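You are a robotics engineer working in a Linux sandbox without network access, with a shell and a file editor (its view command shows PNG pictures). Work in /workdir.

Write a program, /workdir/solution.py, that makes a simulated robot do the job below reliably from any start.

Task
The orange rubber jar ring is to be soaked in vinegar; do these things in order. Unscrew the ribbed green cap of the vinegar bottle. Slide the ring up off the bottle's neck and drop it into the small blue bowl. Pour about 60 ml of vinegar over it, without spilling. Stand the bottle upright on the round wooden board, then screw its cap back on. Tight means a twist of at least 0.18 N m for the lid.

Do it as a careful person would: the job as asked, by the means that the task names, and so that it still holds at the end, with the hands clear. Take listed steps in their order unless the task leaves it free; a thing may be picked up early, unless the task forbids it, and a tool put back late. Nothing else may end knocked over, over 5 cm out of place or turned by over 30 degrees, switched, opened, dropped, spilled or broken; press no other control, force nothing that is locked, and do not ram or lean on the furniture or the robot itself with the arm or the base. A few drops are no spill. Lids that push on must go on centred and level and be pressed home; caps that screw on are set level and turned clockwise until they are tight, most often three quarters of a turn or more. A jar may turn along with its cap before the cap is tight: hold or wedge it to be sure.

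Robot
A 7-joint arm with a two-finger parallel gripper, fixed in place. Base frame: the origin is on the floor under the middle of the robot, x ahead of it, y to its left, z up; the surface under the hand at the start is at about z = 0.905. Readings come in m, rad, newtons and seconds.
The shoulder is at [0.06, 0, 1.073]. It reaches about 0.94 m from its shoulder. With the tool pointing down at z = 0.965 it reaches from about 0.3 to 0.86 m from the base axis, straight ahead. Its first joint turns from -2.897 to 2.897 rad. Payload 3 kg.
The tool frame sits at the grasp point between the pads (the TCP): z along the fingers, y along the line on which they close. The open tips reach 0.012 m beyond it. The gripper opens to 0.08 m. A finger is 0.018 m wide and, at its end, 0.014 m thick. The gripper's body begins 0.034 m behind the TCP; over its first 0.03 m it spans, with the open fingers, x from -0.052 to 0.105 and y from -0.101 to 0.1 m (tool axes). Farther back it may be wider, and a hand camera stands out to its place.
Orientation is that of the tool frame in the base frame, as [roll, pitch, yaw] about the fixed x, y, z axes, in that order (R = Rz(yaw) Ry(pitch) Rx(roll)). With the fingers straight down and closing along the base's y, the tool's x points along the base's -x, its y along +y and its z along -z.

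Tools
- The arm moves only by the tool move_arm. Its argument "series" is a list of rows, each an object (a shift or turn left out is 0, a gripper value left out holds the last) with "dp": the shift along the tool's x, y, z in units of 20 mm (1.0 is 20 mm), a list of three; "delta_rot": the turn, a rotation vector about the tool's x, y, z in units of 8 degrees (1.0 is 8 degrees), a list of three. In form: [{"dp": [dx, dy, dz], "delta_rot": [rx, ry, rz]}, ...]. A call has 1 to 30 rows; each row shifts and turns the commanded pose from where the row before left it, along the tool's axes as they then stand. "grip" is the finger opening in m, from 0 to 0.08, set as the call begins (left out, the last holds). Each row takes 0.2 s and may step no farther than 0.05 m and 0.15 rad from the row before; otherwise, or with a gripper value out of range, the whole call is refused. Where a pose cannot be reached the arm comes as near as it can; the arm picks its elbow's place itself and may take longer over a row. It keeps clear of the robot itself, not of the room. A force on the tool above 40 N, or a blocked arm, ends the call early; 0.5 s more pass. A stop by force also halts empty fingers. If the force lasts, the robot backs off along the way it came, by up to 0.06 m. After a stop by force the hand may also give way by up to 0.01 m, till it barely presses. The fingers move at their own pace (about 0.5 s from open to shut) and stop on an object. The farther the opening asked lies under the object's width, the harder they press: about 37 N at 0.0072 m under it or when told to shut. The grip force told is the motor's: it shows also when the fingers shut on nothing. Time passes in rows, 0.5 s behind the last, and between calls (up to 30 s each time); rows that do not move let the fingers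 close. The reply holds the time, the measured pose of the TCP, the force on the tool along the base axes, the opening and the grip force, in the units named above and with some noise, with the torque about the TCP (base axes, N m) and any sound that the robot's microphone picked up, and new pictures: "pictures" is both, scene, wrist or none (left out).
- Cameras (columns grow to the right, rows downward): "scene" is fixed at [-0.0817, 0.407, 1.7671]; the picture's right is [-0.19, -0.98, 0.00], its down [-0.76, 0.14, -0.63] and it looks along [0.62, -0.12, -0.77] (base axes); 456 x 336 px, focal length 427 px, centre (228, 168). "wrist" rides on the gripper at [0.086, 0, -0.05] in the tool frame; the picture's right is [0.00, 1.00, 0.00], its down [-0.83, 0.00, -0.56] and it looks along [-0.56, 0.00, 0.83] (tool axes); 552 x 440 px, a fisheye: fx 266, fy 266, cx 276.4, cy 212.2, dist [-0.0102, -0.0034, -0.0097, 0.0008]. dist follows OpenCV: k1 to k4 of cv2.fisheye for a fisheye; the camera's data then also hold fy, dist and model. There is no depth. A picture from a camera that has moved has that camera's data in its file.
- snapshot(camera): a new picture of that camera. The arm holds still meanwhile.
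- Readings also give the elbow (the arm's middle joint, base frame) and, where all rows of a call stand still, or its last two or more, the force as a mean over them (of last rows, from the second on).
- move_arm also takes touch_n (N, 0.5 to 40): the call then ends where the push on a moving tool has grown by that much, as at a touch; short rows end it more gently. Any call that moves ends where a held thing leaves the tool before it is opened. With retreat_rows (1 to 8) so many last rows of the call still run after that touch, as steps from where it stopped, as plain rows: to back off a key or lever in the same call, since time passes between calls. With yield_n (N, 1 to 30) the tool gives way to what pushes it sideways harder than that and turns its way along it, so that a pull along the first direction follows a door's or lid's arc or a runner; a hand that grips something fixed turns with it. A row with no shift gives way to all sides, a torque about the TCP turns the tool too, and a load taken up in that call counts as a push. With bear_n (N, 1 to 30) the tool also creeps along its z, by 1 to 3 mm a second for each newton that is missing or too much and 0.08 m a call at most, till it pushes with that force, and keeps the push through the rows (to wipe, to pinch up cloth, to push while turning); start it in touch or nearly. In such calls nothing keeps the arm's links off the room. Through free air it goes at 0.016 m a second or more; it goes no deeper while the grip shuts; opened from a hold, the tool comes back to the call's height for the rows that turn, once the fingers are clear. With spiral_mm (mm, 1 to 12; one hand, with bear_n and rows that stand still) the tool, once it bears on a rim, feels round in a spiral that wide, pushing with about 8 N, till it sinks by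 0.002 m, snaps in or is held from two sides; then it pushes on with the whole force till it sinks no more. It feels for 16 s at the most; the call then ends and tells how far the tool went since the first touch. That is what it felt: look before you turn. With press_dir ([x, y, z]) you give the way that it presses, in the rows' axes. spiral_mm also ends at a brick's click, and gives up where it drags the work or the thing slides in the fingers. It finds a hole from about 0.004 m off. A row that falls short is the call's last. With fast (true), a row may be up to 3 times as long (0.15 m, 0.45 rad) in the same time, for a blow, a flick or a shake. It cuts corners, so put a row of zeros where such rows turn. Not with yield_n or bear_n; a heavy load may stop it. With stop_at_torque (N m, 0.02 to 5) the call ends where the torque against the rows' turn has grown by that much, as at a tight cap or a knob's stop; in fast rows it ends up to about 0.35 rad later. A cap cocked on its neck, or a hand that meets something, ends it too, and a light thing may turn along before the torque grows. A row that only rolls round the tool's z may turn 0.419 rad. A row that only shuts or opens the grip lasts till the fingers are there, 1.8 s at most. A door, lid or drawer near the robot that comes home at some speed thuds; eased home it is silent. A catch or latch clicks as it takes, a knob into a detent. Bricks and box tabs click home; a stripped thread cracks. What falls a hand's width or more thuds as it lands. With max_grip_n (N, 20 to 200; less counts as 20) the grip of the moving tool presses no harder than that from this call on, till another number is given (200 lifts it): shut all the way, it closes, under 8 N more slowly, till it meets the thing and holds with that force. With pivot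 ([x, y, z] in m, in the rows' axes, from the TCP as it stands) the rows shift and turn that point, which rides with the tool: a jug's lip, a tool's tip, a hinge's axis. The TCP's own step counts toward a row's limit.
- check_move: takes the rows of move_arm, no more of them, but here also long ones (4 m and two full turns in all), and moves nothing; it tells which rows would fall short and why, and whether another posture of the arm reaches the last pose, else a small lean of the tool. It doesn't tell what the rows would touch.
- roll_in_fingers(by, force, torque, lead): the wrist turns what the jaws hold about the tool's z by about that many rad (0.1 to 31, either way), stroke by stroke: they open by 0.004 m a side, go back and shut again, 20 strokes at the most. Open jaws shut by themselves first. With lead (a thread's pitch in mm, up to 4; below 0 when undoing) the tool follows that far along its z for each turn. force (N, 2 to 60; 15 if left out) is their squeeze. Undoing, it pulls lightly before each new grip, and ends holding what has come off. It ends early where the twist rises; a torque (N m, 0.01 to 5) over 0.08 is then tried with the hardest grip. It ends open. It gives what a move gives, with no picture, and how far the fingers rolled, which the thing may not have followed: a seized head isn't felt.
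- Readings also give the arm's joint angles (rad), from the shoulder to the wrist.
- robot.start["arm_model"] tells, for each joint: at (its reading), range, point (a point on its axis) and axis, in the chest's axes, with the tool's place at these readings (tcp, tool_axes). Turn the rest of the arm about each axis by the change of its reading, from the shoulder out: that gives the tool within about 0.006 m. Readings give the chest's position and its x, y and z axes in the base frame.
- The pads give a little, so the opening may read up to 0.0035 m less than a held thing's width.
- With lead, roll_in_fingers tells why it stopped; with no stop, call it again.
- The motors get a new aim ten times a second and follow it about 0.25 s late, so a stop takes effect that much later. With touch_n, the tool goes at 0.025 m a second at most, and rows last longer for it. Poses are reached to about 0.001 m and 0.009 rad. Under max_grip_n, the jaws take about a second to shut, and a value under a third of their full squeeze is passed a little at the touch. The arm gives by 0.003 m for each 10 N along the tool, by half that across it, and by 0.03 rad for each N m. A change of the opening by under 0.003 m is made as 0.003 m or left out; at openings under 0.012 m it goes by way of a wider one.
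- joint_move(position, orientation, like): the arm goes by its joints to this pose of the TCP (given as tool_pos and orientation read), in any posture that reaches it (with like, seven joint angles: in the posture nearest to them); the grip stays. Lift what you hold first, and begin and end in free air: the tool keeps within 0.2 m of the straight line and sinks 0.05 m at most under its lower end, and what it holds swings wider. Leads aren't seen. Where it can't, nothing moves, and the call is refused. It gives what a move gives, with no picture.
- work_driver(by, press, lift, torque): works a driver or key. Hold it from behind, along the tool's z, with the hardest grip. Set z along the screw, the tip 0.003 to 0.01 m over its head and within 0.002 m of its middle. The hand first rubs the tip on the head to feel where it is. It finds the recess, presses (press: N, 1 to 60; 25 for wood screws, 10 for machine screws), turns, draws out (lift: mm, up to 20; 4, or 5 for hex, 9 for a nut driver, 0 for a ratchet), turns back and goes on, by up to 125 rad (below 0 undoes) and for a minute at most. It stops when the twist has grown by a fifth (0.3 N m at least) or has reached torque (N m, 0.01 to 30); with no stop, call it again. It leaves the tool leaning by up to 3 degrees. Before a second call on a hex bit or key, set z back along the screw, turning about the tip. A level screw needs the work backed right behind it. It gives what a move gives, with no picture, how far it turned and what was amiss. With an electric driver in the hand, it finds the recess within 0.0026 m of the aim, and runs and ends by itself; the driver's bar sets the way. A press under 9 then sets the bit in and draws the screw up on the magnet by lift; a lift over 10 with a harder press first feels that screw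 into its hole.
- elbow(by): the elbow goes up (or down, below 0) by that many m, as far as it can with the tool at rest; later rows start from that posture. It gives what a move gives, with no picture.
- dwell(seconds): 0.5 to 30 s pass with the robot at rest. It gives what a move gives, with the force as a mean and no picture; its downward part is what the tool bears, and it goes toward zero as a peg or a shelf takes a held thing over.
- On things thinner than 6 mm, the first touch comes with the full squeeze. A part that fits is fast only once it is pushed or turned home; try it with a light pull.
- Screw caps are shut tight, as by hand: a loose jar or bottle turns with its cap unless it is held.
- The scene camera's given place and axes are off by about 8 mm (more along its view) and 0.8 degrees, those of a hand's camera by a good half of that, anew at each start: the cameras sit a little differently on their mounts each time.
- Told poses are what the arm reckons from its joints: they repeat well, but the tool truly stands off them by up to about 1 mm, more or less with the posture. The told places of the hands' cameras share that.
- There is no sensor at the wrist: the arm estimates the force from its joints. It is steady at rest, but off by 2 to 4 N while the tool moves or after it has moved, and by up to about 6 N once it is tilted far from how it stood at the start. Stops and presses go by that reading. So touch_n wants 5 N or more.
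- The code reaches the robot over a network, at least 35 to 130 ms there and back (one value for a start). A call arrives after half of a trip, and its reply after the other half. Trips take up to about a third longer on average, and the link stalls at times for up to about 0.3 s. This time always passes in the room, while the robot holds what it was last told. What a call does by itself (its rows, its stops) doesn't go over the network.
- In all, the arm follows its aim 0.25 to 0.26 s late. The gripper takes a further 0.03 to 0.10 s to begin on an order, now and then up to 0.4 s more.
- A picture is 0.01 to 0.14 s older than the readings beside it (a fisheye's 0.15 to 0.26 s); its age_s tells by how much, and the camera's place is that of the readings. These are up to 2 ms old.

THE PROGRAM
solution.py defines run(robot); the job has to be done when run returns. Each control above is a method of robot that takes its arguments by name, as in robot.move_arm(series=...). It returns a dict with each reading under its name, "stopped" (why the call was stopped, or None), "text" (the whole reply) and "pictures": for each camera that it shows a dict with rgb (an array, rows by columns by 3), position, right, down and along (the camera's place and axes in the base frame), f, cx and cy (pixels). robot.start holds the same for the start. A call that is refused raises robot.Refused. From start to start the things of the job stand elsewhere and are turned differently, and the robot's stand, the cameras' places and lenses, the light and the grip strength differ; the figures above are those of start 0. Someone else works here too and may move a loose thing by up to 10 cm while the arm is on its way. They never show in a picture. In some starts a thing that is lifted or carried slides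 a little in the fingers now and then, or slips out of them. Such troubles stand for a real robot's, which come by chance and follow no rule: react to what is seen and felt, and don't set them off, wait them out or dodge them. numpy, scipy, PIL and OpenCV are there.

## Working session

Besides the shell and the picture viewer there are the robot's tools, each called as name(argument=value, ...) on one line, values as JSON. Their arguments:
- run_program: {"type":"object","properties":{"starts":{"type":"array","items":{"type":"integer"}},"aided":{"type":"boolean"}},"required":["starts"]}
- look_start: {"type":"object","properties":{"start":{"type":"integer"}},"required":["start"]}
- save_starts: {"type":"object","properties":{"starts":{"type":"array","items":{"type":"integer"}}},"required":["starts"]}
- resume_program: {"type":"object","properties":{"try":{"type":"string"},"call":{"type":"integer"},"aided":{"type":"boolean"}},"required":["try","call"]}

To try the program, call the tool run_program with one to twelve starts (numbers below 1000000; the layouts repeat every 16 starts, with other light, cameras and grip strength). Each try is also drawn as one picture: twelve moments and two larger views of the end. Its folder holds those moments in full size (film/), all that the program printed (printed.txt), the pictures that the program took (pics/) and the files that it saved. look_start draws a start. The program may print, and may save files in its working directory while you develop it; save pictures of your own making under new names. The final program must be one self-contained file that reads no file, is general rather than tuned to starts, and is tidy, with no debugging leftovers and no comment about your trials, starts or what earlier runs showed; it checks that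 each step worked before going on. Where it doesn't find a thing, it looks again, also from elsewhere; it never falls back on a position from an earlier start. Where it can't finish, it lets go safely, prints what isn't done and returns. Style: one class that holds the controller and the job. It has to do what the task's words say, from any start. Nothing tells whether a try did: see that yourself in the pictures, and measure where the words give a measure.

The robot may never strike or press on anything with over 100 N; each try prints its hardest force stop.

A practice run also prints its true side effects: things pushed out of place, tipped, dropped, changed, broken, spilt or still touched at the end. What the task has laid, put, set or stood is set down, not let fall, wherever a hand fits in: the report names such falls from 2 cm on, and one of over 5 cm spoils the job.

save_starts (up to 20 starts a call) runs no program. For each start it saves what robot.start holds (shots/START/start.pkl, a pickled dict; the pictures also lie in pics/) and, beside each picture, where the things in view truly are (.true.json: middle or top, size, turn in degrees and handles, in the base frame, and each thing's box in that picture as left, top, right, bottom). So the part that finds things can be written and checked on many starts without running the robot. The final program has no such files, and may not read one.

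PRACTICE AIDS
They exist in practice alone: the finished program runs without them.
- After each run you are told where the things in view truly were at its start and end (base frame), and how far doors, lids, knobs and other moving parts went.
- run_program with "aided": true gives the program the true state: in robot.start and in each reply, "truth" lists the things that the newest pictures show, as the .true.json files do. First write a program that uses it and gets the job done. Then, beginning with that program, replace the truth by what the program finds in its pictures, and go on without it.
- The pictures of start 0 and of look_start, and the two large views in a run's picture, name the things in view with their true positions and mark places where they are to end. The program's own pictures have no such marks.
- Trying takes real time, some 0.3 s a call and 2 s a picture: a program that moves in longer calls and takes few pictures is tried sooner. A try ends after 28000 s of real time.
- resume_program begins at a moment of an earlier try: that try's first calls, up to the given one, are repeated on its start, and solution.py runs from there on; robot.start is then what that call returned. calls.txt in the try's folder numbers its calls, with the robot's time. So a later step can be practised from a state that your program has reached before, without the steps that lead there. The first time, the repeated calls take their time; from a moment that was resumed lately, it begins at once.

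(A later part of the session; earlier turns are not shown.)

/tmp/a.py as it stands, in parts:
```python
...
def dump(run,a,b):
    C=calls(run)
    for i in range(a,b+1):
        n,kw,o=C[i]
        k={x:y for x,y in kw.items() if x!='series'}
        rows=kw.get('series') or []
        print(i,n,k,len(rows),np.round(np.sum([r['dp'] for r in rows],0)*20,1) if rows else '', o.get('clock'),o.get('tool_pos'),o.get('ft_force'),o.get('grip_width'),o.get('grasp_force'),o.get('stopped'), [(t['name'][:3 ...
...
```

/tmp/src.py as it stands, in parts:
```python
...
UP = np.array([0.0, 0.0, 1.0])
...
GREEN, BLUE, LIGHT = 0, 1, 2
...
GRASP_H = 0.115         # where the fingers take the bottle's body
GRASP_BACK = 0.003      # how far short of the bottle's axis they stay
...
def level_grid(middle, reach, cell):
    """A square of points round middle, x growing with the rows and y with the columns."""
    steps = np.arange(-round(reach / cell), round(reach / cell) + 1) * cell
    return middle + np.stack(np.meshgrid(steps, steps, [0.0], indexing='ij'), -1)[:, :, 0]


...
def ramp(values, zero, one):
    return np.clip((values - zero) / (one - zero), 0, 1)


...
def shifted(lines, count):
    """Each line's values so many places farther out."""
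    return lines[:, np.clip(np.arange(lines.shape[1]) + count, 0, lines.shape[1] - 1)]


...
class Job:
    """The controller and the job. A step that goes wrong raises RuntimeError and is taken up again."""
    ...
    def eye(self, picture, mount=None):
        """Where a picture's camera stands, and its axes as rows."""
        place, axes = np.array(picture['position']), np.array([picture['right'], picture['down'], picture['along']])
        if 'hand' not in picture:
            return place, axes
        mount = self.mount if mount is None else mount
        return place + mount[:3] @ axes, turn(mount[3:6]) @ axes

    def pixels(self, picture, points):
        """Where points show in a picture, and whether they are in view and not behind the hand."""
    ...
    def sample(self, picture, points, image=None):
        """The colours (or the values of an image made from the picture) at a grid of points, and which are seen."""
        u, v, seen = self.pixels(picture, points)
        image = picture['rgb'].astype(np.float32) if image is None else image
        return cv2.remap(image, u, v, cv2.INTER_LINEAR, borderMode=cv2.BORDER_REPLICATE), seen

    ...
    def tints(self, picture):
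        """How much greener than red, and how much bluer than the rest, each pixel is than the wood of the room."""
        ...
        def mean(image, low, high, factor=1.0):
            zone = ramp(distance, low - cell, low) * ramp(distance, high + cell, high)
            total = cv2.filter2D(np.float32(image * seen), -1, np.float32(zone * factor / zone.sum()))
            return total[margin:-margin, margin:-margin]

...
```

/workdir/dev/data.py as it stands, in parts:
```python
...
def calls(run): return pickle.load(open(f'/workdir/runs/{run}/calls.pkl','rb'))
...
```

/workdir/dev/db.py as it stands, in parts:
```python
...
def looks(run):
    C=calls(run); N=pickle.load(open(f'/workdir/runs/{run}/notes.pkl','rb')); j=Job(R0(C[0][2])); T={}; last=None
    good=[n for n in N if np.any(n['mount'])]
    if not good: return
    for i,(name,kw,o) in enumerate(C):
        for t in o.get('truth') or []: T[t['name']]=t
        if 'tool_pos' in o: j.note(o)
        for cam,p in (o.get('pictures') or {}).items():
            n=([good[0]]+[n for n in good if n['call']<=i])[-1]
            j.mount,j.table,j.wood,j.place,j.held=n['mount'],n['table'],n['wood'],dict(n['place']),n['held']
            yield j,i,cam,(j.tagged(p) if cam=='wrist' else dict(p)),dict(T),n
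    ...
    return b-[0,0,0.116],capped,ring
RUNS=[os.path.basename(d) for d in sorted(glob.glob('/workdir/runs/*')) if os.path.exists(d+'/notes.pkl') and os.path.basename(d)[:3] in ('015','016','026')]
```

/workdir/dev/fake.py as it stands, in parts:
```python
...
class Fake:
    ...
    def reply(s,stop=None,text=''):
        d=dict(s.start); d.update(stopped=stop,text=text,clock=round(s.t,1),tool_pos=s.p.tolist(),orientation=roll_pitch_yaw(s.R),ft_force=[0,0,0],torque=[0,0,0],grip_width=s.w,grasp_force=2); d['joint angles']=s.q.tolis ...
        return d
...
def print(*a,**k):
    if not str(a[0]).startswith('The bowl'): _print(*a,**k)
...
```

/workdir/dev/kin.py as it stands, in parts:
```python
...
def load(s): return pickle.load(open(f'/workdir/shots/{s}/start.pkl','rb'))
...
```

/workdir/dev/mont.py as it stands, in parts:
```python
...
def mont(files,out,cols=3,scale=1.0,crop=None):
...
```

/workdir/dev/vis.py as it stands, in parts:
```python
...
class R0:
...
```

```bash
cd /workdir; cat dev/show.sh dev/last.sh dev/mont.py dev/dump.py dev/vis.py dev/data.py; ls dev/t_vol*; cat dev/mk_band.py
```

```text
#!/bin/bash
# show.sh run-dir [grep pattern] [width]
sed -E -e 's/([0-9]\.[0-9]{3})[0-9]{3,}/\1/g' -e 's/ +/ /g' /workdir/runs/$1/printed.txt | grep -E "${2:-.}" | cut -c1-${3:-260}
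#!/bin/bash
cd /workdir/runs; d=$(ls -d * | tail -1); echo $d; date; sed -e 's/| chest.*\]\]//' $d/printed.txt | cut -c1-${1:-400}
import sys,cv2,numpy as np
def mont(files,out,cols=3,scale=1.0,crop=None):
    ims=[]
    for f in files:
        im=cv2.imread(f) if isinstance(f,str) else f
        if crop: im=im[crop[1]:crop[3],crop[0]:crop[2]]
        im=cv2.resize(im,None,fx=scale,fy=scale,interpolation=cv2.INTER_CUBIC if scale>1 else cv2.INTER_AREA)
        if isinstance(f,str): cv2.putText(im,'/'.join(f.split('/')[-3::2]).replace('.png',''),(3,14),0,0.45,(0,255,255),1)
        ims.append(im)
    h=max(i.shape[0] for i in ims); w=max(i.shape[1] for i in ims)
    M=np.zeros((h*((len(ims)+cols-1)//cols),w*cols,3),np.uint8)
    for k,i in enumerate(ims): M[k//cols*h:k//cols*h+i.shape[0],k%cols*w:k%cols*w+i.shape[1]]=i
    cv2.imwrite(out,M)
if __name__=='__main__':
    a=sys.argv; crop=None if a[4]=='-' else list(map(int,a[4].split(',')))
    mont(a[5:],a[1],int(a[2]),float(a[3]),crop)
import sys; sys.path.insert(0,'dev')
from data import *
def dump(run,a,b):
    C=calls(run)
    for i in range(a,b+1):
        n,kw,o=C[i]
        k={x:y for x,y in kw.items() if x!='series'}
        rows=kw.get('series') or []
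        print(i,n,k,len(rows),np.round(np.sum([r['dp'] for r in rows],0)*20,1) if rows else '', o.get('clock'),o.get('tool_pos'),o.get('ft_force'),o.get('grip_width'),o.get('grasp_force'),o.get('stopped'), [(t['name'][:3],t['centre'],t['tilt']) for t in o.get('truth') or [] if t['name'] in('rubber jar seal','lid','condiment bottle')])
if __name__=='__main__':
    dump(sys.argv[1],int(sys.argv[2]),int(sys.argv[3]))
"""Loads the sources for offline vision work."""
import sys,glob; sys.path.insert(0,'/workdir/dev')
from data import *
from mont import mont
import kin
src=''.join(open(f).read() for f in ['/workdir/src/a_head.py','/workdir/src/b_motion.py','/workdir/src/c_plan.py']+sorted(glob.glob('/workdir/src/d[0-9]_*.py')))
exec(compile(src,'src','exec'),globals())
open('/tmp/src.py','w').write(src)
np.set_printoptions(precision=4,suppress=True,linewidth=200)
class R0:
    def __init__(s,start): s.start=start
def job(run):
    C=calls(run); j=Job(R0(C[0][2])); out=[]
    for i,cam,p,t,last in pics(run):
        j.note(last)
        out.append((i,cam,j.tagged(p) if cam=='wrist' else p,t))
    return j,out
import pickle, numpy as np, glob
def calls(run): return pickle.load(open(f'/workdir/runs/{run}/calls.pkl','rb'))
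def pics(run):
    """(call index, picture, truth dict, last readings)"""
    out=[]; last=None
    for i,(n,kw,o) in enumerate(calls(run)):
        if 'tool_pos' in o: last=o
        for cam,p in (o.get('pictures') or {}).items():
            out.append((i,cam,p,{t['name']:t for t in o.get('truth') or []},last))
    return out
dev/t_vol0.py
dev/t_vol1.py
dev/t_vol2.py
dev/t_vol3.py
dev/t_vol4.py
dev/t_vol5.py
dev/t_vol6.py
dev/t_vol7.py
dev/t_vol8.py
import sys; sys.path.insert(0,'/workdir/dev')
from db import *
out=[]
for run in RUNS:
    for j,i,cam,p,T,n in looks(run):
        if 'condiment bottle' not in T or j.held=='bottle' or cam!='wrist': continue
        b,capped,ring=state(T)
        if capped or (run=='026_start54' and (160<i<215 or i>260)) or (run=='026_start48' and i>110) or (run,i)==('016_start34',73): continue
        if j.pixels(p,b+0.216*UP+0.016*OUTWARD)[2].mean()<0.9: continue
        j.tints(p); p['tints']=np.float32(p['tints'])
        out.append((run,i,p,b,ring,j.mount,j.wood,n['by'][0]))
pickle.dump(out,open('/tmp/band.pkl','wb')); print(len(out))
```

```bash
cd /workdir; for f in 6 7 8; do echo "== $f"; cat dev/t_vol$f.py; done; for r in 48 50 51 54 55 58; do dev/show.sh 026_start$r 'measured|bowl holds' 110; echo; done
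```

```text
== 6
from t_vol2 import *
LEVELS=np.array([[15,35,58,74,98,141],[.0345,.0404,.0441,.0464,.049,.0518],[.0166,.0212,.0255,.0281,.0315,.0371]])
def volume(j,p,c,sh=0.0):
    eye=j.eye(p)[0]; amounts=np.arange(15,141); best=(0,0)
    radii,heights=(np.interp(amounts,LEVELS[0],col)[:,None,None] for col in LEVELS[1:])
    S=[]
    for s in (level_grid(np.zeros(3),sh,0.0005).reshape(-1,3) if sh else [np.zeros(3)]):
        (a,seen),(b,_)=(j.sample(p,c+s+UP*heights+OUT*(radii+d),j.tints(p)) for d in(-0.0012,0.0012))
        pts=c+UP*heights+OUT*radii
        seen&=np.linalg.norm(level_hit(np.broadcast_to(eye,pts.shape),pts-eye,c[2]+BOWL_H)-c-UP*BOWL_H,axis=2)<0.06
        S.append((np.tanh((b-a)[...,LIGHT]/0.25)*seen).sum(1)/(seen.sum(1)+10))
    S=np.max(S,0); w=np.maximum(S-0.85*S.max(),1e-9)*(abs(amounts-amounts[S.argmax()])<12)
    return round(w@amounts/w.sum(),1),round(S.max(),2)
def floor(j,p,c):
    g=level_grid(c+UP*0.013,0.04,0.001); t,seen=j.sample(p,g,j.tints(p)); eye=j.eye(p)[0]
    seen&=np.linalg.norm(level_hit(np.broadcast_to(eye,g.shape),g-eye,c[2]+BOWL_H)-c-UP*BOWL_H,axis=2)<0.06
    d=np.linalg.norm(g-c-UP*0.013,axis=2); red=t[...,0]<-0.35
    m=seen&(d<0.025)&~cv2.dilate(np.uint8(t[...,0]<-0.1),np.ones((5,5))).astype(bool)
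    return m.sum(),np.median(t[m],0).round(2),(red&seen).sum()
if __name__=='__main__':
  for run in('024_start38','025_start38'):
    j,out=looks(run)
    for k,(n,p) in enumerate(out):
        if abs(p['hand'][0][2]-1.106)>0.01 or p['hand'][1][2,0]>0.95: continue
        c=j.spot('bowl',[p],n['place']['bowl'],0.015)[0]; print(run,n['poured'],volume(j,p,c),volume(j,p,c,0.0015),*floor(j,p,c))
  for run in('016_start34','016_start38','016_start39','016_start46'):
    j,out=t_vol0.peeks(run)
    for n,p,t in out:
        j.mount,j.table,j.wood=n['mount'],n['table'],n['wood']; c=j.spot('bowl',[p],n['place']['bowl'],0.015)[0]
        print(run,round(n['poured']),volume(j,p,c),volume(j,p,c,0.0015),*floor(j,p,c))
== 7
from t_vol6 import *
def curve(j,p,c):
    eye=j.eye(p)[0]; amounts=np.arange(15,101,3)
    radii,heights=(np.interp(amounts,LEVELS[0],col)[:,None,None] for col in LEVELS[1:])
    (a,seen),(b,_)=(j.sample(p,c+UP*heights+OUT*(radii+d),j.tints(p)) for d in(-0.0012,0.0012))
    pts=c+UP*heights+OUT*radii
    seen&=np.linalg.norm(level_hit(np.broadcast_to(eye,pts.shape),pts-eye,c[2]+BOWL_H)-c-UP*BOWL_H,axis=2)<0.06
    return [' '.join('%3d'%(100*x) for x in (np.tanh((b-a)[...,ch]/s)*seen).sum(1)/(seen.sum(1)+10)) for ch,s in((LIGHT,0.25),(BLUE,0.15))]
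print(' '*12,' '.join('%3d'%x for x in np.arange(15,101,3)))
for run in('024_start38','025_start38'):
    j,out=looks(run)
    for k,(n,p) in enumerate(out):
        if abs(p['hand'][0][2]-1.106)>0.01 or p['hand'][1][2,0]>0.95 or not 78<n['poured']<83: continue
        c=j.spot('bowl',[p],n['place']['bowl'],0.015)[0]
        for l in curve(j,p,c): print('%s %8d'%(run[:3],n['poured']),l)
for run in('016_start34','016_start46'):
    j,out=t_vol0.peeks(run)
    for n,p,t in out[-3:]:
        j.mount,j.table,j.wood=n['mount'],n['table'],n['wood']; c=j.spot('bowl',[p],n['place']['bowl'],0.015)[0]
        for l in curve(j,p,c): print('%s %9d'%(run[-2:],n['poured']),l)
== 8
from t_vol6 import *
ims=[]
def crop(j,p,c,txt):
    u,v,_=j.pixels(p,at(c,j.table+0.03)[None]); u,v=int(u[0]),int(v[0])
    im=cv2.copyMakeBorder(p['rgb'][...,::-1].copy(),100,100,100,100,0)[v+100-70:v+100+70,u+100-75:u+100+75]
    im=cv2.resize(im,None,fx=2.5,fy=2.5,interpolation=cv2.INTER_CUBIC); cv2.putText(im,txt,(3,14),0,0.5,(0,255,255),1); ims.append(im)
for run in('024_start38','025_start38'):
    j,out=looks(run)
    for k,(n,p) in enumerate(out):
        if abs(p['hand'][0][2]-1.106)>0.01 or p['hand'][1][2,0]>0.95 or not 78<n['poured']<82: continue
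        crop(j,p,n['place']['bowl'],'%s %d'%(run[:3],n['poured']))
for run,k in(('016_start34',-3),('016_start46',-2),('016_start46',-1)):
    j,out=t_vol0.peeks(run); n,p,t=out[k]; j.mount,j.table,j.wood=n['mount'],n['table'],n['wood']; crop(j,p,n['place']['bowl'],run[-2:]+' %d'%k)
mont(ims,'/tmp/m.png',4)

 [87] move_arm stopped in row 1: the force on the tool passed its limit at 40 N (the readings are from after t
[87] 128.0s !!RAISED put_down RuntimeError('the arm was stopped: stopped in row 1: the force on the tool passe
Trouble: the arm was stopped: stopped in row 1: the force on the tool passed its limit at 40 N (the readings a
 [115] move_arm stopped in row 4: the held thing left the tool; the commanded pose is now the measured one
[149] 211.6s measured 69.0 tint 0.0 0.0 edge None | p [0.5232 0.3782 1.1042] F [-1.6, 0.5, -9.3] w 0.0655 36.8
[157] 229.2s measured 72.525 tint 0.002 0.067 edge None | p [0.5258 0.3753 1.105 ] F [-1.7, 2.1, -9.3] w 0.065
[165] 247.6s measured 76.02 tint 0.0 0.009 edge None | p [0.5255 0.3751 1.1048] F [-2.3, 1.5, -8.6] w 0.0655 3
[173] 266.1s measured 78.885 tint 0.001 0.041 edge None | p [0.5249 0.3751 1.1053] F [-2.2, 1.6, -8.6] w 0.065
[181] 284.2s measured 81.291 tint 0.012 0.506 edge None | p [0.5235 0.3772 1.1046] F [-0.8, 1.5, -9.0] w 0.065
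[189] 302.7s measured 83.296 tint 0.115 6.569 edge None | p [0.525 0.3761 1.1044] F [-2.5, 1.2, -9.5] w 0.0655
[197] 321.4s measured 85.187 tint 0.363 42.524 edge 26.941 | p [0.5245 0.3755 1.1049] F [-1.9, 1.1, -8.3] w 0.
[205] 340.3s measured 86.62 tint 0.532 82.553 edge 87.415 | p [0.5253 0.3754 1.1046] F [-0.9, 0.4, -7.8] w 0.0
The bowl holds about 87 ml.

 [122] move_arm stopped in row 3: the held thing left the tool; the commanded pose is now the measured one
[122] 167.2s !!RAISED put_down RuntimeError('the arm was stopped: stopped in row 3: the held thing left the to
Trouble: the arm was stopped: stopped in row 3: the held thing left the tool; the commanded pose is now the me

 [229] move_arm stopped in row 4: the held thing left the tool; the commanded pose is now the measured one

 [96] move_arm stopped in row 4: the held thing left the tool; the commanded pose is now the measured one
[126] 174.6s measured 69.0 tint 0.0 0.0 edge None | p [0.5489 0.1368 1.1054] F [3.5, -3.0, -7.2] w 0.0647 43.8
[134] 192.0s measured 72.296 tint -0.004 0.0 edge None | p [0.5469 0.1366 1.1051] F [3.9, -0.3, -6.6] w 0.0647
[142] 209.9s measured 75.733 tint 0.015 0.641 edge None | p [0.5463 0.1375 1.1054] F [4.1, -3.0, -4.5] w 0.064
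[150] 227.8s measured 78.484 tint 0.218 14.82 edge None | p [0.5472 0.1364 1.1064] F [3.3, -1.2, -6.5] w 0.064
[160] 251.2s measured 80.088 tint 0.349 39.282 edge None | p [0.547 0.1365 1.106 ] F [2.3, -0.6, -7.3] w 0.064
[168] 269.4s measured 80.489 tint 0.355 40.822 edge 26.282 | p [0.5483 0.1368 1.106 ] F [2.7, -0.2, -4.5] w 0.
[176] 287.3s measured 81.807 tint 0.521 79.638 edge 67.64 | p [0.548 0.137 1.1062] F [3.0, -1.8, -5.5] w 0.064
The bowl holds about 68 ml.

 [153] move_arm stopped in row 4: the held thing left the tool; the commanded pose is now the measured one
 [181] move_arm stopped in row 5: the held thing left the tool; the commanded pose is now the measured one
[181] 232.7s !!RAISED take_bottle RuntimeError('the arm was stopped: stopped in row 5: the held thing left the
Trouble: the arm was stopped: stopped in row 5: the held thing left the tool; the commanded pose is now the me
```

```bash
cd /workdir; cat > dev/t_lev0.py <<'EOF'
import sys; sys.path.insert(0,'/workdir/dev')
from db import *
out=[]
for d in sorted(glob.glob('/workdir/runs/*')):
    run=os.path.basename(d)
    if not os.path.exists(d+'/notes.pkl'): continue
    try:
        for j,i,cam,p,T,n in looks(run):
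            if cam=='wrist' and 0.06<j.width<0.067 and abs(j.r[2,2])<0.05 and j.reply['grasp_force']>15:
                tip=np.degrees(np.arccos(j.r[2,0]))
                if tip<40: out.append((run,i,p,tip,j.mount,j.wood,j.table,T.get('condiment bottle')))
    except Exception as e: print(run,'ERR',repr(e))
pickle.dump(out,open('/tmp/lev.pkl','wb'))
import collections
for r,g in itertools.groupby(out,lambda o:o[0]): print(r,[(o[1],round(o[3])) for o in g])
EOF
python3 dev/t_lev0.py
```

```text
016_start34 [(92, 0), (94, 0), (97, 30), (130, 30), (146, 30), (159, 30), (163, 30)]
016_start38 [(102, 0), (104, 0), (107, 30), (131, 30), (140, 30), (155, 30), (160, 30)]
016_start39 [(92, 0), (94, 0), (97, 30), (110, 30), (123, 30), (145, 30), (149, 30)]
016_start46 [(88, 0), (90, 0), (93, 30), (108, 30), (130, 30), (172, 30), (188, 30), (192, 30)]
024_start38 [(0, 30), (2, 30), (20, 30), (22, 30), (41, 30), (43, 30), (62, 30), (64, 30), (83, 30), (85, 30), (104, 30), (106, 30), (125, 30), (127, 30), (146, 30), (148, 30), (167, 30), (169, 30), (188, 30), (190, 30)]
025_start38 [(0, 30), (2, 0), (21, 30), (23, 30), (26, 1), (45, 30), (47, 30), (50, 0), (69, 30), (71, 30), (74, 0), (93, 30), (95, 30), (98, 0), (117, 30), (119, 30), (122, 0), (141, 30), (143, 30), (146, 1), (165, 30), (167, 30), (170, 1), (189, 30), (191, 30), (194, 0)]
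026_start50 [(149, 30), (157, 30), (165, 30), (173, 30), (181, 30), (189, 30), (197, 30), (205, 30), (209, 30)]
026_start55 [(126, 30), (134, 30), (142, 30), (150, 30), (158, 30), (160, 30), (168, 30), (176, 30), (180, 30)]
```

```bash
cd /workdir; cat > dev/t_lev1.py <<'EOF'
import sys; sys.path.insert(0,'/workdir/dev')
from db import *
D=pickle.load(open('/tmp/lev.pkl','rb')); ims=[]
for run,i,p,tip,*_ in D:
    if tip<5 and (run,i) not in (('016_start34',92),('016_start38',102),('016_start39',92),('016_start46',88)):
        im=p['rgb'][40:440,110:440,::-1].copy(); cv2.putText(im,'%s %d'%(run,i),(3,14),0,0.45,(0,255,255),1); ims.append(im)
mont(ims[:12],'/tmp/m.png',6,0.95)
EOF
python3 dev/t_lev1.py
```

```text
(no output)
```

View /tmp/m.png

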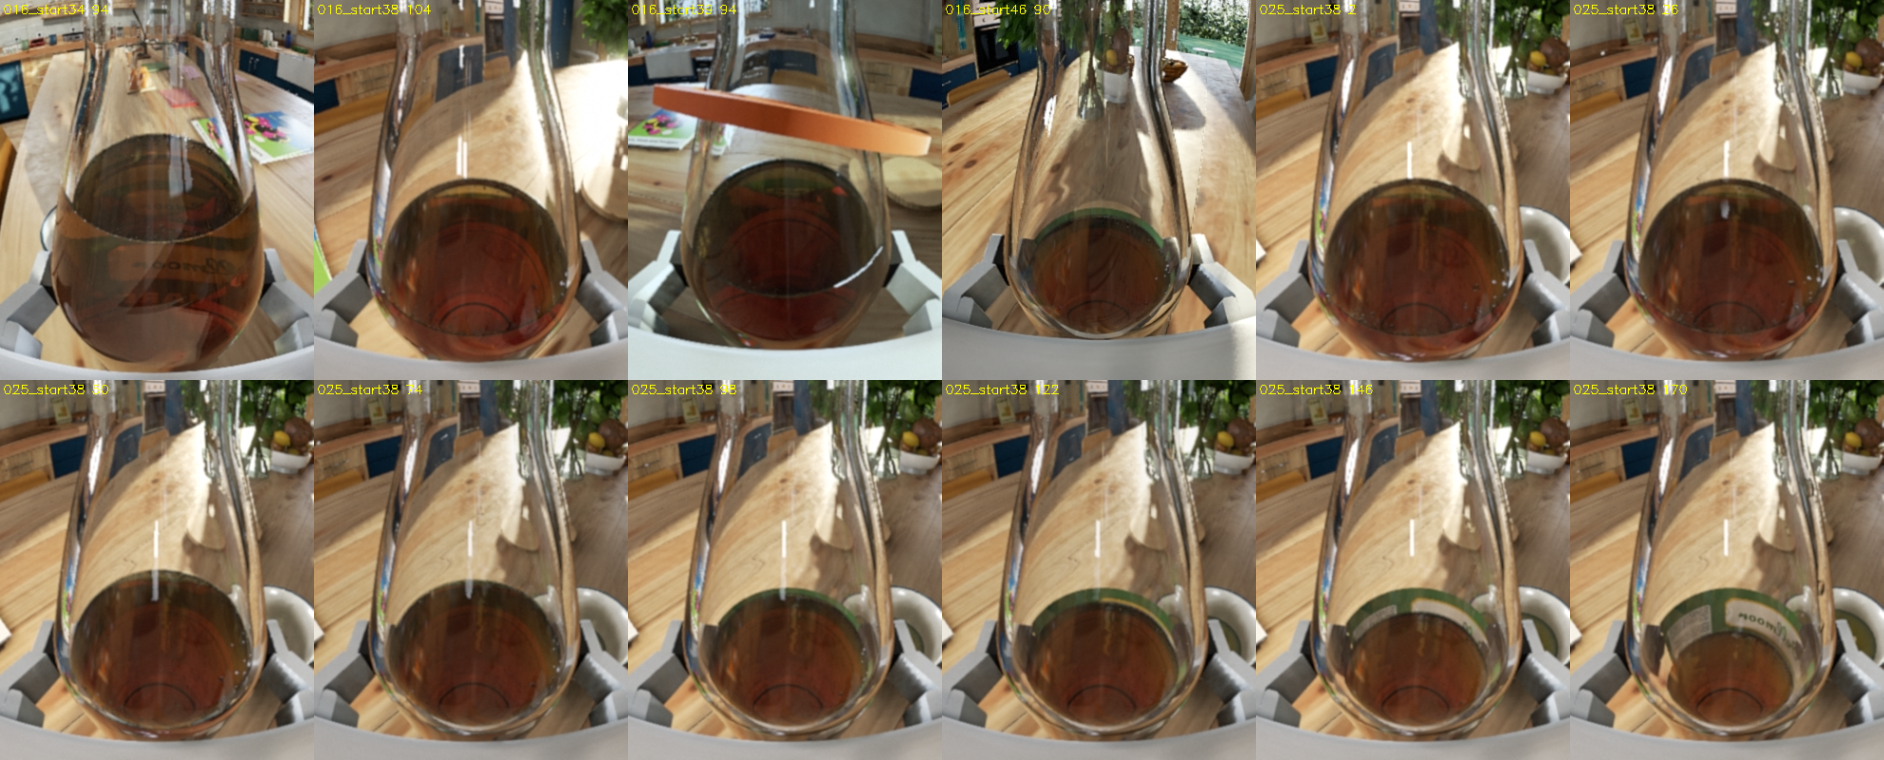

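```bash
cd /workdir; cat > dev/t_lev2.py <<'EOF'
import sys; sys.path.insert(0,'/workdir/dev')
from db import *
D=[d for d in pickle.load(open('/tmp/lev.pkl','rb')) if d[3]<5 and d[:2] not in (('016_start34',92),('016_start38',102),('016_start39',92),('016_start46',88))]
j=Job(R0(calls('026_start54')[0][2]))
H=np.arange(0.06,0.165,0.0005)
def wall(p,span=70):
    hp,hr,_=p['hand']; a=np.radians(np.arange(-span,span+1,2))
    R=np.interp(H,[0.134,0.15,0.18],[0.031,0.026,0.0167])
    return hp+np.stack([(H-GRASP_H)[:,None]+0*a,R[:,None]*np.sin(a),GRASP_BACK+R[:,None]*np.cos(a)],-1)@hr.T
if __name__=='__main__':
    ims=[]
    for run,i,p,tip,j.mount,j.wood,*_ in D:
        c,_=j.sample(p,wall(p)); t,_=j.sample(p,wall(p),j.tints(p))
        row=[255*(c[...,::-1]/255)**0.7]+[np.repeat((128+t[...,k:k+1]*s),3,2) for k,s in((0,200),(1,150))]
        im=cv2.resize(np.hstack(row)[::-1].clip(0,255).astype(np.uint8),None,fx=1.7,fy=1.7)
        for h in np.arange(0.07,0.16,0.01): cv2.putText(im,'%.0f'%(h*1000),(0,int((H[-1]-h)/0.0005*1.7)+3),0,0.3,(0,255,255),1)
        ims.append(im)
    mont(ims,'/tmp/m.png',5)
EOF
python3 dev/t_lev2.py
```

```text
(no output)
```

View /tmp/m.png

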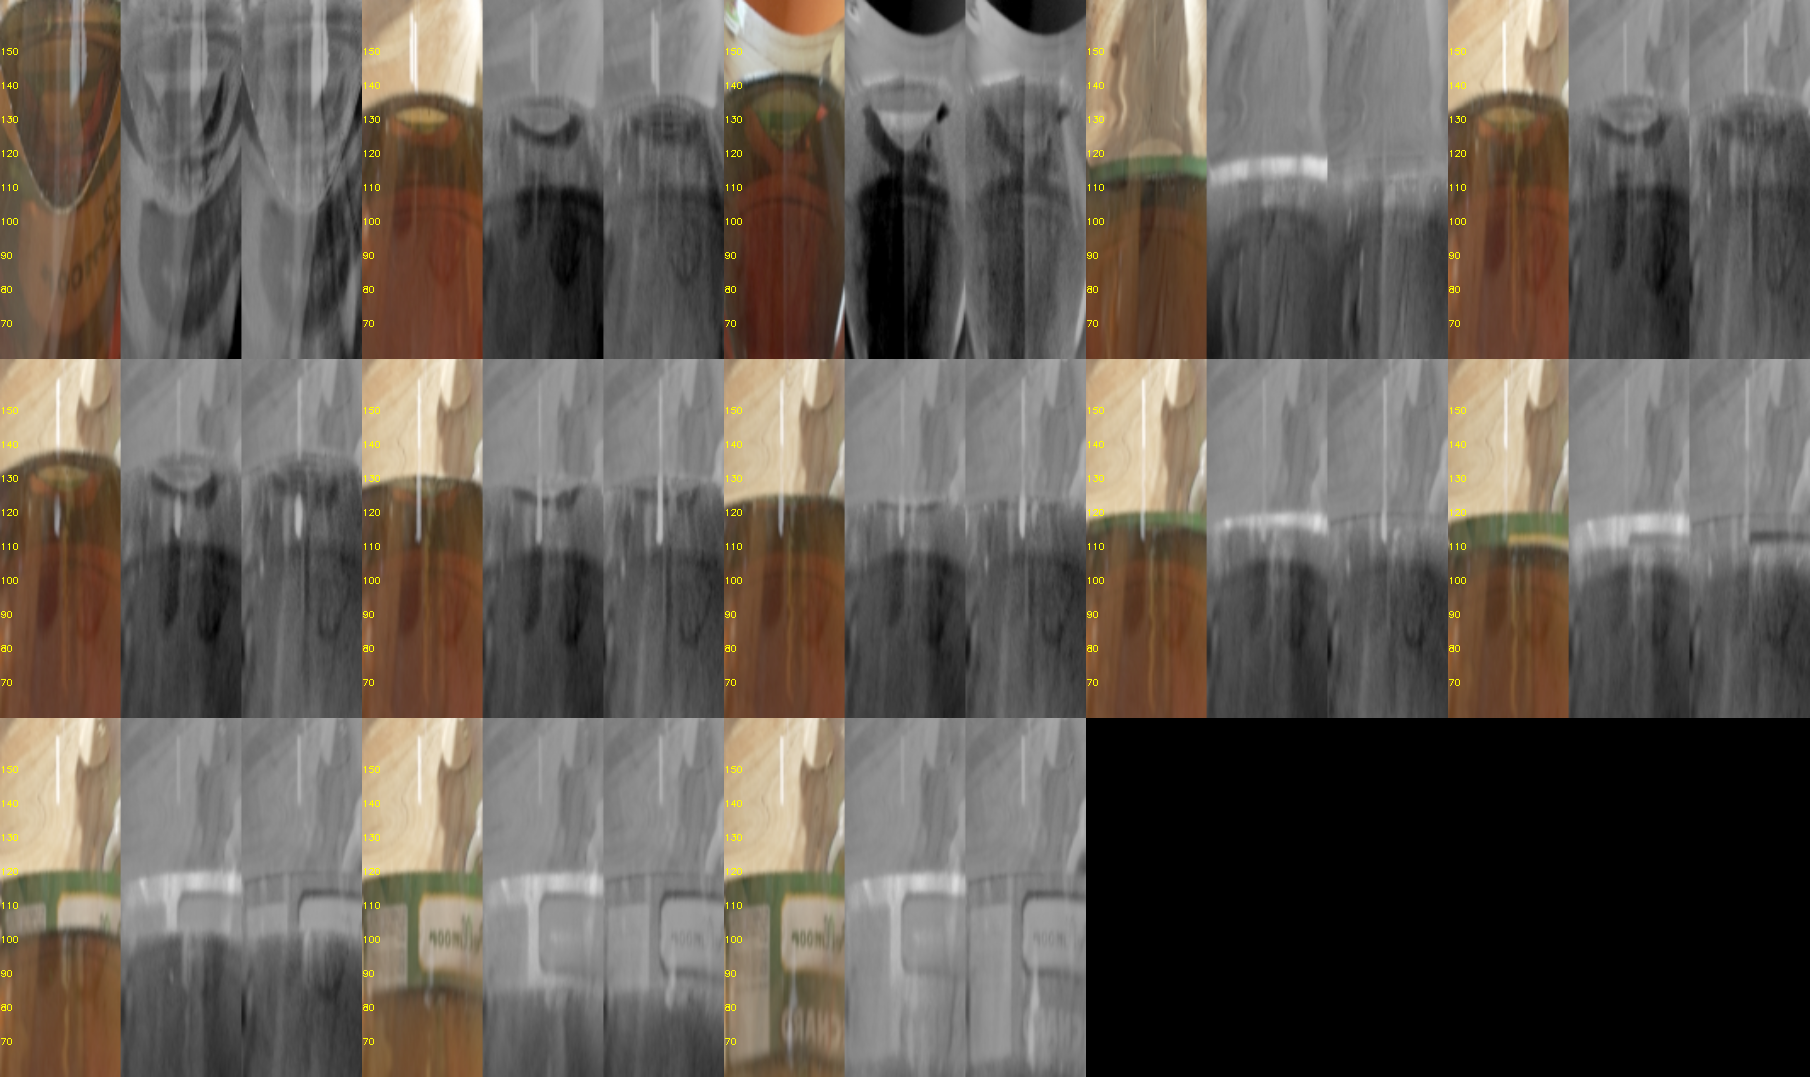

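```bash
cd /workdir; cat > dev/t_lev3.py <<'EOF'
import sys; sys.path.insert(0,'/workdir/dev')
from db import *
D=[d for d in pickle.load(open('/tmp/lev.pkl','rb')) if d[3]<5]
j=Job(R0(calls('026_start54')[0][2]))
H=np.arange(0.055,0.19,0.0005)
INS=([0.13,0.15,0.19],[0.0305,0.0255,0.013])
def wall(p,span=40):
    hp,hr,_=p['hand']; a=np.radians(np.arange(-span,span+1,2))
    R=np.interp(H,*INS)
    return hp+np.stack([(H-GRASP_H)[:,None]+0*a,R[:,None]*np.sin(a),GRASP_BACK+R[:,None]*np.cos(a)],-1)@hr.T
def score(p):
    t,_=j.sample(p,wall(p).transpose(1,0,2),j.tints(p))
    blue=t[...,LIGHT]+t[...,BLUE]
    drop=np.tanh((shifted(blue,3)-shifted(blue,-3))/0.4)
    return (np.maximum(drop,0)*ramp(shifted(t[...,GREEN],-5),0.3,0.15)).mean(0),t
if __name__=='__main__':
    ims=[]
    for run,i,p,tip,j.mount,j.wood,*_ in D:
        s,t=score(p); k=s.argmax(); rival=np.where(abs(H-H[k])>0.005,s,0)
        print(run,i,'level %.1f score %.2f rival %.2f at %.1f'%(H[k]*1000,s[k],rival.max(),H[rival.argmax()]*1000),'above',np.median(t[:,k+5],0).round(2),'below',np.median(t[:,k-5],0).round(2),np.median(t[:,max(k-25,0)],0).round(2))
        c,_=j.sample(p,wall(p)); im=np.hstack([255*(c[...,::-1]/255)**0.7,np.repeat(255.*(np.arange(40)<s[:,None]*40)[...,None],3,2)])
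        im=cv2.resize(im[::-1].clip(0,255).astype(np.uint8),None,fx=2,fy=1.7)
        for h in np.arange(0.06,0.19,0.01): cv2.putText(im,'%.0f'%(h*1000),(0,int((H[-1]-h)/0.0005*1.7)+3),0,0.3,(0,255,255),1)
        ims.append(im)
    mont(ims,'/tmp/m.png',9)
EOF
python3 dev/t_lev3.py; grep -n "GRASP_H\b" runs/016_start34/*.py 2>/dev/null | head -3; ls runs/016_start34
```

```text
016_start34 92 level 166.5 score 0.77 rival 0.41 at 137.5 above [0.04 0.08 0.2 ] below [ 0.04  0.05 -0.48] [-0.07 -0.06 -0.54]
016_start34 94 level 167.0 score 0.85 rival 0.28 at 184.0 above [0.05 0.06 0.26] below [ 0.01  0.04 -0.65] [-0.08 -0.05 -0.72]
016_start38 102 level 138.5 score 0.99 rival 0.72 at 130.0 above [0.08 0.09 0.35] below [-0.05 -0.09 -0.85] [-0.3  -0.42 -0.82]
016_start38 104 level 138.5 score 0.99 rival 0.72 at 130.0 above [0.03 0.03 0.29] below [-0.07 -0.09 -0.8 ] [-0.31 -0.4  -0.83]
016_start39 92 level 143.5 score 0.99 rival 0.79 at 169.5 above [0.01 0.08 0.39] below [ 0.02  0.01 -0.78] [ 0.14 -0.23 -0.67]
016_start39 94 level 143.5 score 0.99 rival 0.74 at 168.0 above [0.06 0.11 0.27] below [-0.03 -0.03 -0.89] [ 0.12 -0.25 -0.86]
016_start46 88 level 113.0 score 0.79 rival 0.40 at 188.5 above [ 0.39  0.05 -0.65] below [ 0.03  0.05 -1.17] [-0.16 -0.18 -0.97]
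016_start46 90 level 113.5 score 0.82 rival 0.41 at 179.5 above [ 0.31  0.06 -0.63] below [-0.    0.04 -1.1 ] [-0.23 -0.25 -0.89]
025_start38 2 level 139.0 score 0.99 rival 0.55 at 130.0 above [0.08 0.09 0.42] below [-0.07 -0.08 -0.75] [-0.25 -0.33 -0.72]
025_start38 26 level 138.5 score 0.99 rival 0.55 at 130.0 above [0.08 0.09 0.36] below [-0.04 -0.07 -0.77] [-0.23 -0.29 -0.79]
025_start38 50 level 131.0 score 0.91 rival 0.60 at 126.0 above [0.08 0.09 0.39] below [ 0.05 -0.02 -0.38] [-0.09 -0.18 -0.95]
025_start38 74 level 125.0 score 0.93 rival 0.30 at 116.0 above [0.07 0.06 0.32] below [-0.06 -0.08 -0.74] [-0.13 -0.2  -1.05]
025_start38 98 level 116.0 score 0.57 rival 0.27 at 153.0 above [ 0.29  0.03 -0.5 ] below [-0.01  0.   -0.92] [-0.25 -0.32 -0.8 ]
025_start38 122 level 110.5 score 0.75 rival 0.25 at 153.0 above [ 0.14 -0.13 -0.33] below [-0.01 -0.01 -1.  ] [-0.21 -0.28 -0.89]
025_start38 146 level 103.5 score 0.96 rival 0.28 at 98.5 above [0.12 0.2  0.17] below [-0.06 -0.03 -0.81] [-0.2  -0.28 -0.75]
025_start38 170 level 87.0 score 0.73 rival 0.50 at 93.0 above [ 0.13  0.04 -0.57] below [-0.03 -0.03 -0.86] [-0.17 -0.3  -0.7 ]
025_start38 194 level 67.5 score 0.57 rival 0.51 at 93.0 above [ 0.08  0.1  -0.56] below [-0.   -0.03 -0.79] [-0.13 -0.28 -0.68]
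43:GRASP_H = 0.115         # where the fingers take the bottle's body
267:            return ([(h - GRASP_H, 0, GRASP_BACK, BOTTLE_R) for h in (0.03, 0.07, 0.11, 0.14)]
268:                    + [(h - GRASP_H, 0, GRASP_BACK, 0.02) for h in (0.18, 0.22)])
calls.pkl
calls.txt
film
film.png
notes.pkl
pics
printed.txt
solution.py
```

View /tmp/m.png

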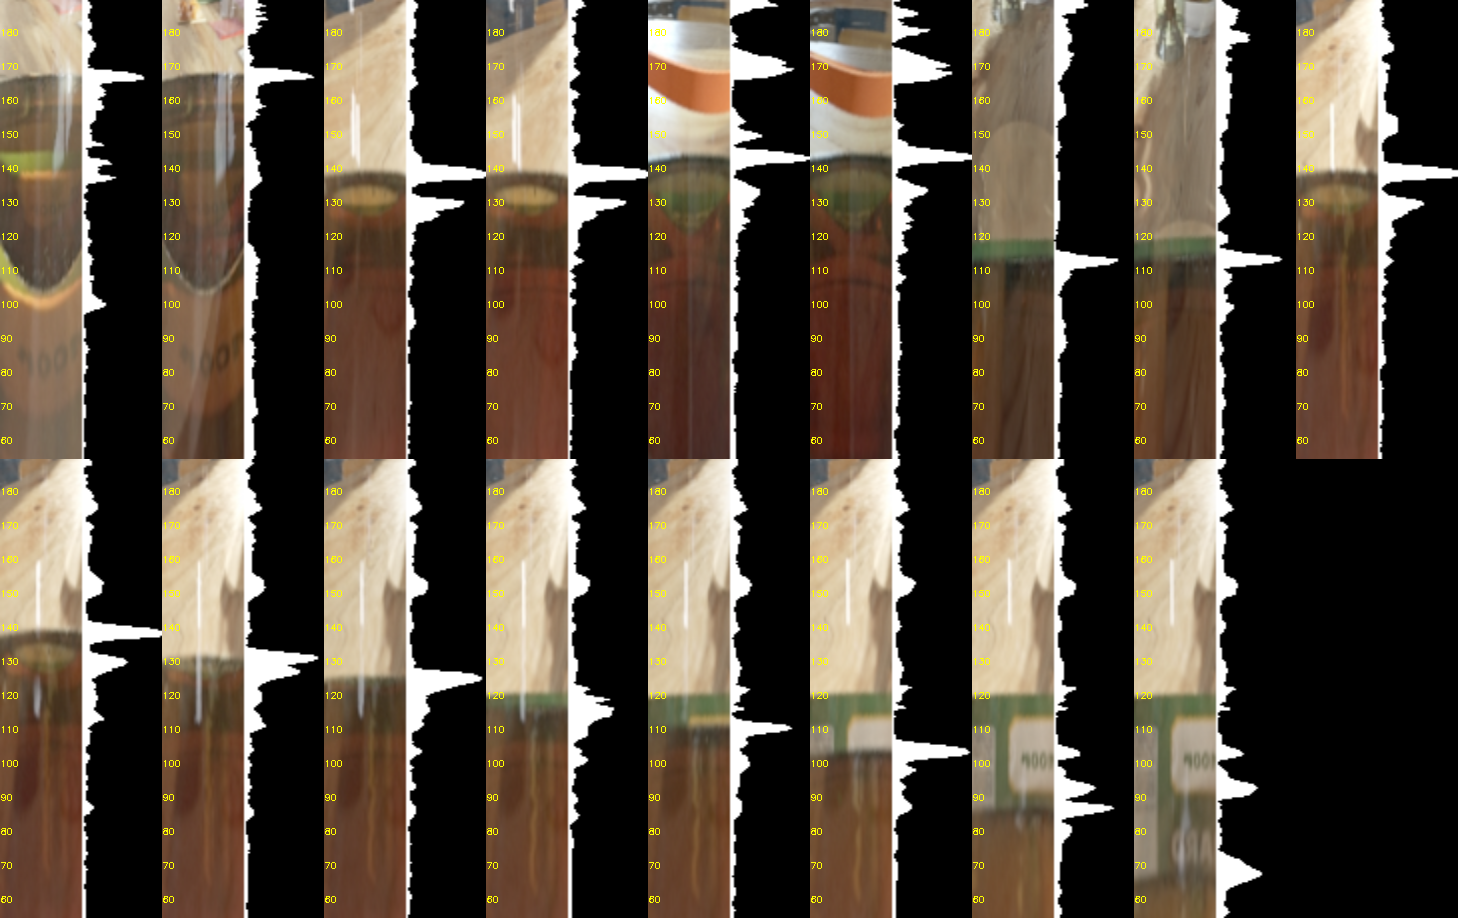

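```bash
cd /workdir; cat > dev/t_lev4.py <<'EOF'
import numpy as np
np.set_printoptions(precision=1,suppress=True,linewidth=200)
h=np.arange(0.004,0.233,0.0005)
def model(prof,lip):
    r=np.interp(h,*prof); V=np.cumsum(np.pi*r*r*0.0005)*1e6
    def kept(t):
        t=np.radians(t); d=np.clip(((0.233-h)/np.tan(t)-lip)/r,-1,1)   # surface offset from axis
        return (r*r*(np.pi/2+np.arcsin(d)+d*np.sqrt(1-d*d))).sum()*0.0005*1e6
    return V,kept
obs=np.array([(80.09,131),(81.12,125),(82.21,116),(82.9,110.5),(84.1,103.5),(86,87),(88.1,67.5)])
for prof in (([0.134,0.15,0.19,0.233],[0.0305,0.0255,0.013,0.011]),([0.13,0.15,0.17,0.19,0.233],[0.0305,0.026,0.0195,0.013,0.011])):
  for lip in (0.011,0.009,0.007,0.005):
    V,kept=model(prof,lip)
    T=np.arange(60,95,0.1); K=np.array([kept(t) for t in T])
    print(lip,np.array([np.interp(-np.interp(l/1000,h,V),-K,T)-t for t,l in obs]),'| tilt at',np.array([np.interp(-np.interp(l/1000,h,V),-K,T) for l in (138.5,150,160,167,175)]))
  L=np.array([0.06,0.08,0.1,0.12,0.13,0.14,0.15,0.16,0.17,0.18]); print(np.interp(L,h,V))
EOF
python3 dev/t_lev4.py; dev/show.sh 016_start34 'pour|weigh' 150 | head -50
```

```text
0.011 [-0.1 -0.3 -0.3 -0.3 -0.7 -0.7 -0.6] | tilt at [78.8 76.8 74.9 73.6 72. ]
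0.009 [0.8 0.6 0.6 0.5 0.2 0.1 0.2] | tilt at [79.8 77.9 76.2 74.9 73.5]
0.007 [1.7 1.4 1.5 1.4 1.  1.  1.1] | tilt at [80.7 79.  77.4 76.3 74.9]
0.005 [2.6 2.3 2.3 2.3 1.9 1.8 1.9] | tilt at [81.7 80.1 78.6 77.6 76.4]
[165.1 223.6 282.  340.5 369.7 397.8 420.7 438.6 452.1 461.9]
0.011 [-0.1 -0.3 -0.3 -0.3 -0.7 -0.7 -0.6] | tilt at [78.9 76.9 75.  73.6 72. ]
0.009 [0.8 0.6 0.6 0.6 0.2 0.1 0.2] | tilt at [79.8 78.  76.2 75.  73.5]
0.007 [1.7 1.4 1.5 1.4 1.  1.  1.1] | tilt at [80.8 79.1 77.5 76.3 74.9]
0.005 [2.6 2.3 2.3 2.3 1.9 1.8 1.9] | tilt at [81.7 80.2 78.7 77.6 76.3]
[165.1 223.6 282.  340.5 369.7 396.7 419.7 438.3 452.3 462.2]
[80] 134.3s >> pour [ 1.27 -0.05 0. 2.08 -0.78 1.4 -1.09] | p [0.3307 0.4371 1.1243] F [0.1, 1.4, 1.4] w 0.0799 0.1 con[0.493, 0.316, 1.021] y-178 t0 
[102] 164.2s pour 66.0 -1211.111 1.837 0.0 | p [0.4791 0.4749 1.0289] F [0.5, -0.5, -12.0] w 0.0653 33.0 con[0.478, 0.474, 1.03] y156 t66 lid[0.567, 0
[105] 167.3s pour 68.0 -1207.071 0.0 0.0 | p [0.4793 0.475 1.0294] F [0.2, -0.3, -12.0] w 0.0653 33.0 con[0.478, 0.474, 1.03] y153 t68 lid[0.567, 0.13
[108] 170.3s pour 70.0 -1183.838 -3.673 0.0 | p [0.4795 0.4752 1.0286] F [-0.3, -0.3, -11.7] w 0.0653 33.2 con[0.478, 0.474, 1.029] y150 t70 lid[0.567
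[111] 173.4s pour 72.0 -1201.01 0.0 0.0 | p [0.4792 0.4751 1.0294] F [0.3, -0.3, -12.0] w 0.0653 32.8 con[0.479, 0.474, 1.03] y148 t72 lid[0.567, 0.13
[114] 176.5s pour 74.0 -1187.879 0.918 0.0 | p [0.4793 0.4752 1.0296] F [0.3, -1.7, -11.8] w 0.0653 32.8 con[0.479, 0.474, 1.03] y145 t74 lid[0.567, 0
[117] 179.6s pour 76.0 -1193.939 3.367 0.0 | p [0.4793 0.4745 1.0288] F [-0.5, -0.9, -11.8] w 0.0653 33.4 con[0.479, 0.473, 1.029] y142 t76 lid[0.567,
[120] 182.7s pour 77.0 -1144.444 0.0 8.199 | p [0.4794 0.4746 1.0294] F [0.1, -1.6, -11.4] w 0.0653 32.4 con[0.479, 0.473, 1.03] y140 t77 lid[0.567, 0
[123] 185.8s pour 78.0 -1176.768 0.842 10.556 | p [0.4797 0.4744 1.0288] F [0.1, -1.1, -11.6] w 0.0653 32.6 con[0.479, 0.473, 1.029] y138 t78 lid[0.56
[126] 188.9s pour 79.0 -1215.152 3.367 12.605 | p [0.4797 0.4745 1.0292] F [0.1, -0.2, -12.0] w 0.0653 33.1 con[0.479, 0.473, 1.03] y136 t79 lid[0.567
[130] 194.6s poured 24.057 | p [0.5242 0.3777 1.104 ] F [-0.3, -1.4, -12.9] w 0.0653 33.1 con[0.524, 0.377, 1.105] y177 t30 lid[0.567, 0.136, 0.914] y
[135] 201.4s pour 79.0 -1085.859 24.411 0.0 | p [0.4796 0.4744 1.0292] F [-1.6, 0.9, -10.7] w 0.0653 33.6 con[0.479, 0.473, 1.03] y137 t79 lid[0.567, 
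[136] 202.5s pour 79.0 -1083.838 1.837 0.0 | p [0.4796 0.4744 1.0292] F [-1.7, 0.8, -10.7] w 0.0653 33.3 con[0.479, 0.473, 1.03] y137 t79 lid[0.567, 0
[139] 205.6s pour 80.0 -1209.091 2.755 0.0 | p [0.4798 0.4746 1.0293] F [-0.7, -0.5, -12.0] w 0.0653 32.8 con[0.479, 0.473, 1.03] y134 t80 lid[0.567, 
[142] 208.7s pour 81.0 -1098.99 5.892 6.612 | p [0.4794 0.4744 1.0295] F [-0.6, -1.4, -10.9] w 0.0653 33.0 con[0.479, 0.473, 1.03] y132 t81 lid[0.567,
[146] 214.2s poured 51.562 | p [0.5245 0.3774 1.1039] F [0.4, -0.1, -12.1] w 0.0653 32.9 con[0.524, 0.376, 1.106] y177 t30 lid[0.567, 0.136, 0.914] y-
[151] 221.2s pour 81.0 -1294.949 -7.576 0.0 | p [0.4791 0.4751 1.0289] F [-0.2, -0.5, -12.8] w 0.0653 32.9 con[0.478, 0.474, 1.029] y133 t81 lid[0.567
[152] 222.3s pour 81.0 -1291.919 2.755 0.0 | p [0.4792 0.4751 1.0289] F [-0.3, -0.6, -12.8] w 0.0653 33.0 con[0.478, 0.474, 1.029] y133 t81 lid[0.567,
[155] 225.3s pour 82.0 -1230.303 2.755 4.821 | p [0.4793 0.4753 1.0296] F [-0.3, -0.4, -12.1] w 0.0653 32.7 con[0.478, 0.474, 1.03] y130 t82 lid[0.567
[159] 230.9s poured 66.851 | p [0.5244 0.3777 1.1041] F [-1.4, -0.9, -9.2] w 0.0653 32.6 con[0.524, 0.377, 1.106] y176 t30 lid[0.567, 0.136, 0.914] y-
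```

```bash
cd /workdir; dev/show.sh 026_start51 . 220 | tail -32; cat > dev/t_cap2.py <<'EOF'
import sys; sys.path.insert(0,'/workdir/dev')
from db import *
ims=[]
for run in RUNS:
    k=0
    for j,i,cam,p,T,n in looks(run):
        l=T.get('lid')
        if cam!='wrist' or not l or l['centre'][2]>0.93 or j.held=='cap': continue
        c=np.array(l['centre']); u,v,s=j.pixels(p,c[None]); d=np.linalg.norm(j.eye(p)[0]-c)
        if not s[0] or (d>0.3 and run!='026_start51'): continue
        k+=1
        if k>2 and run!='026_start51': continue
        im,_=j.sample(p,level_grid(c+0.009*UP,0.035,0.0004)); im=im[...,::-1].clip(0,255).astype(np.uint8).copy()
        cv2.putText(im,'%s %d d%.2f t%d'%(run[-2:],i,d,l['tilt']),(2,10),0,0.4,(0,255,255),1); ims.append(im)
mont(ims[:40],'/tmp/m.png',10)
EOF
python3 dev/t_cap2.py
```

```text
 sight bottle [-0.7 -1.1]
 sight bottle [-1.3 -0.5]
 aimed bottle [-0.2 -0.2]
[113] 154.4s twist 233.333 rise 1.3 0.065 [-0.6261 0.2049] | p [0.5442 0.622 1.1445] F [-0.5, 1.2, 9.2] w 0.0306 30.8 con[0.545, 0.622, 1.022] y-170 t0 lid[0.545, 0.622, 1.136] y-115 t1 rub[0.545, 0.622, 1.078] y-170 t0
[114] 156.2s twist 266.667 rise 1.3 0.132 [0.0739 0.6049] | p [0.5449 0.6224 1.1445] F [-0.7, 1.6, 9.7] w 0.0306 31.0 con[0.545, 0.622, 1.022] y-170 t0 lid[0.545, 0.622, 1.136] y-82 t0 rub[0.545, 0.622, 1.078] y-170 t0
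[118] 160.5s lift test 0.497 0.032 | p [0.5563 0.6137 1.1748] F [0.3, -1.1, -0.1] w 0.0306 31.0 con[0.545, 0.622, 1.021] y-170 t0 lid[0.557, 0.614, 1.166] y-82 t0 rub[0.545, 0.622, 1.078] y-170 t0
[119] 161.6s >> put_down [-0.08 0.57 1.22 1.58 -0.79 0.74 -2.75] | p [0.5316 0.5825 1.2043] F [2.5, 0.1, -0.6] w 0.0306 30.7 con[0.545, 0.622, 1.021] y-170 t0 lid[0.532, 0.583, 1.195] y-82 t0 rub[0.545, 0.622, 1.078] y-1
 [122] move_arm stopped in row 3: the held thing left the tool; the commanded pose is now the measured one
[122] 167.2s !!RAISED put_down RuntimeError('the arm was stopped: stopped in row 3: the held thing left the tool; the commanded pose is now the measured one') | p [0.5392 0.3117 0.9446] F [-1.9, 0.5, 3.3] w 0.0 23.5 con[
Trouble: the arm was stopped: stopped in row 3: the held thing left the tool; the commanded pose is now the measured one.
[122] 167.2s >> recover [ 0.34 0.28 0.41 2.11 -0.97 1. -0.97] | p [0.5392 0.3117 0.9446] F [-1.9, 0.5, 3.3] w 0.0 23.5 con[0.545, 0.622, 1.021] y-170 t0 lid[0.501, 0.348, 0.914] y-80 t180 rub[0.545, 0.622, 1.078] y-170 t
Traceback (most recent call last):
 File "solution.py", line 1318, in run
 _run(spy)
 ~~~~^^^^^
 File "solution.py", line 1226, in run
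 Job(robot).work()
 ~~~~~~~~~~~~~~~^^
 File "solution.py", line 1219, in work
 if not self.attempt(step, 6):
 ~~~~~~~~~~~~^^^^^^^^^
 File "solution.py", line 1204, in attempt
 step()
 ~~~~^^
 File "solution.py", line 966, in uncap
 if not self.see('cap', self.look()):
 ~~~~~~~~^^^^^^^^^^^^^^^^^^^^
 File "solution.py", line 623, in see
 place, score = self.spot(name, [picture], self.place[name], reach)
 ~~~~~~~~~~^^^^^^
KeyError: 'cap'
cpu 9
```

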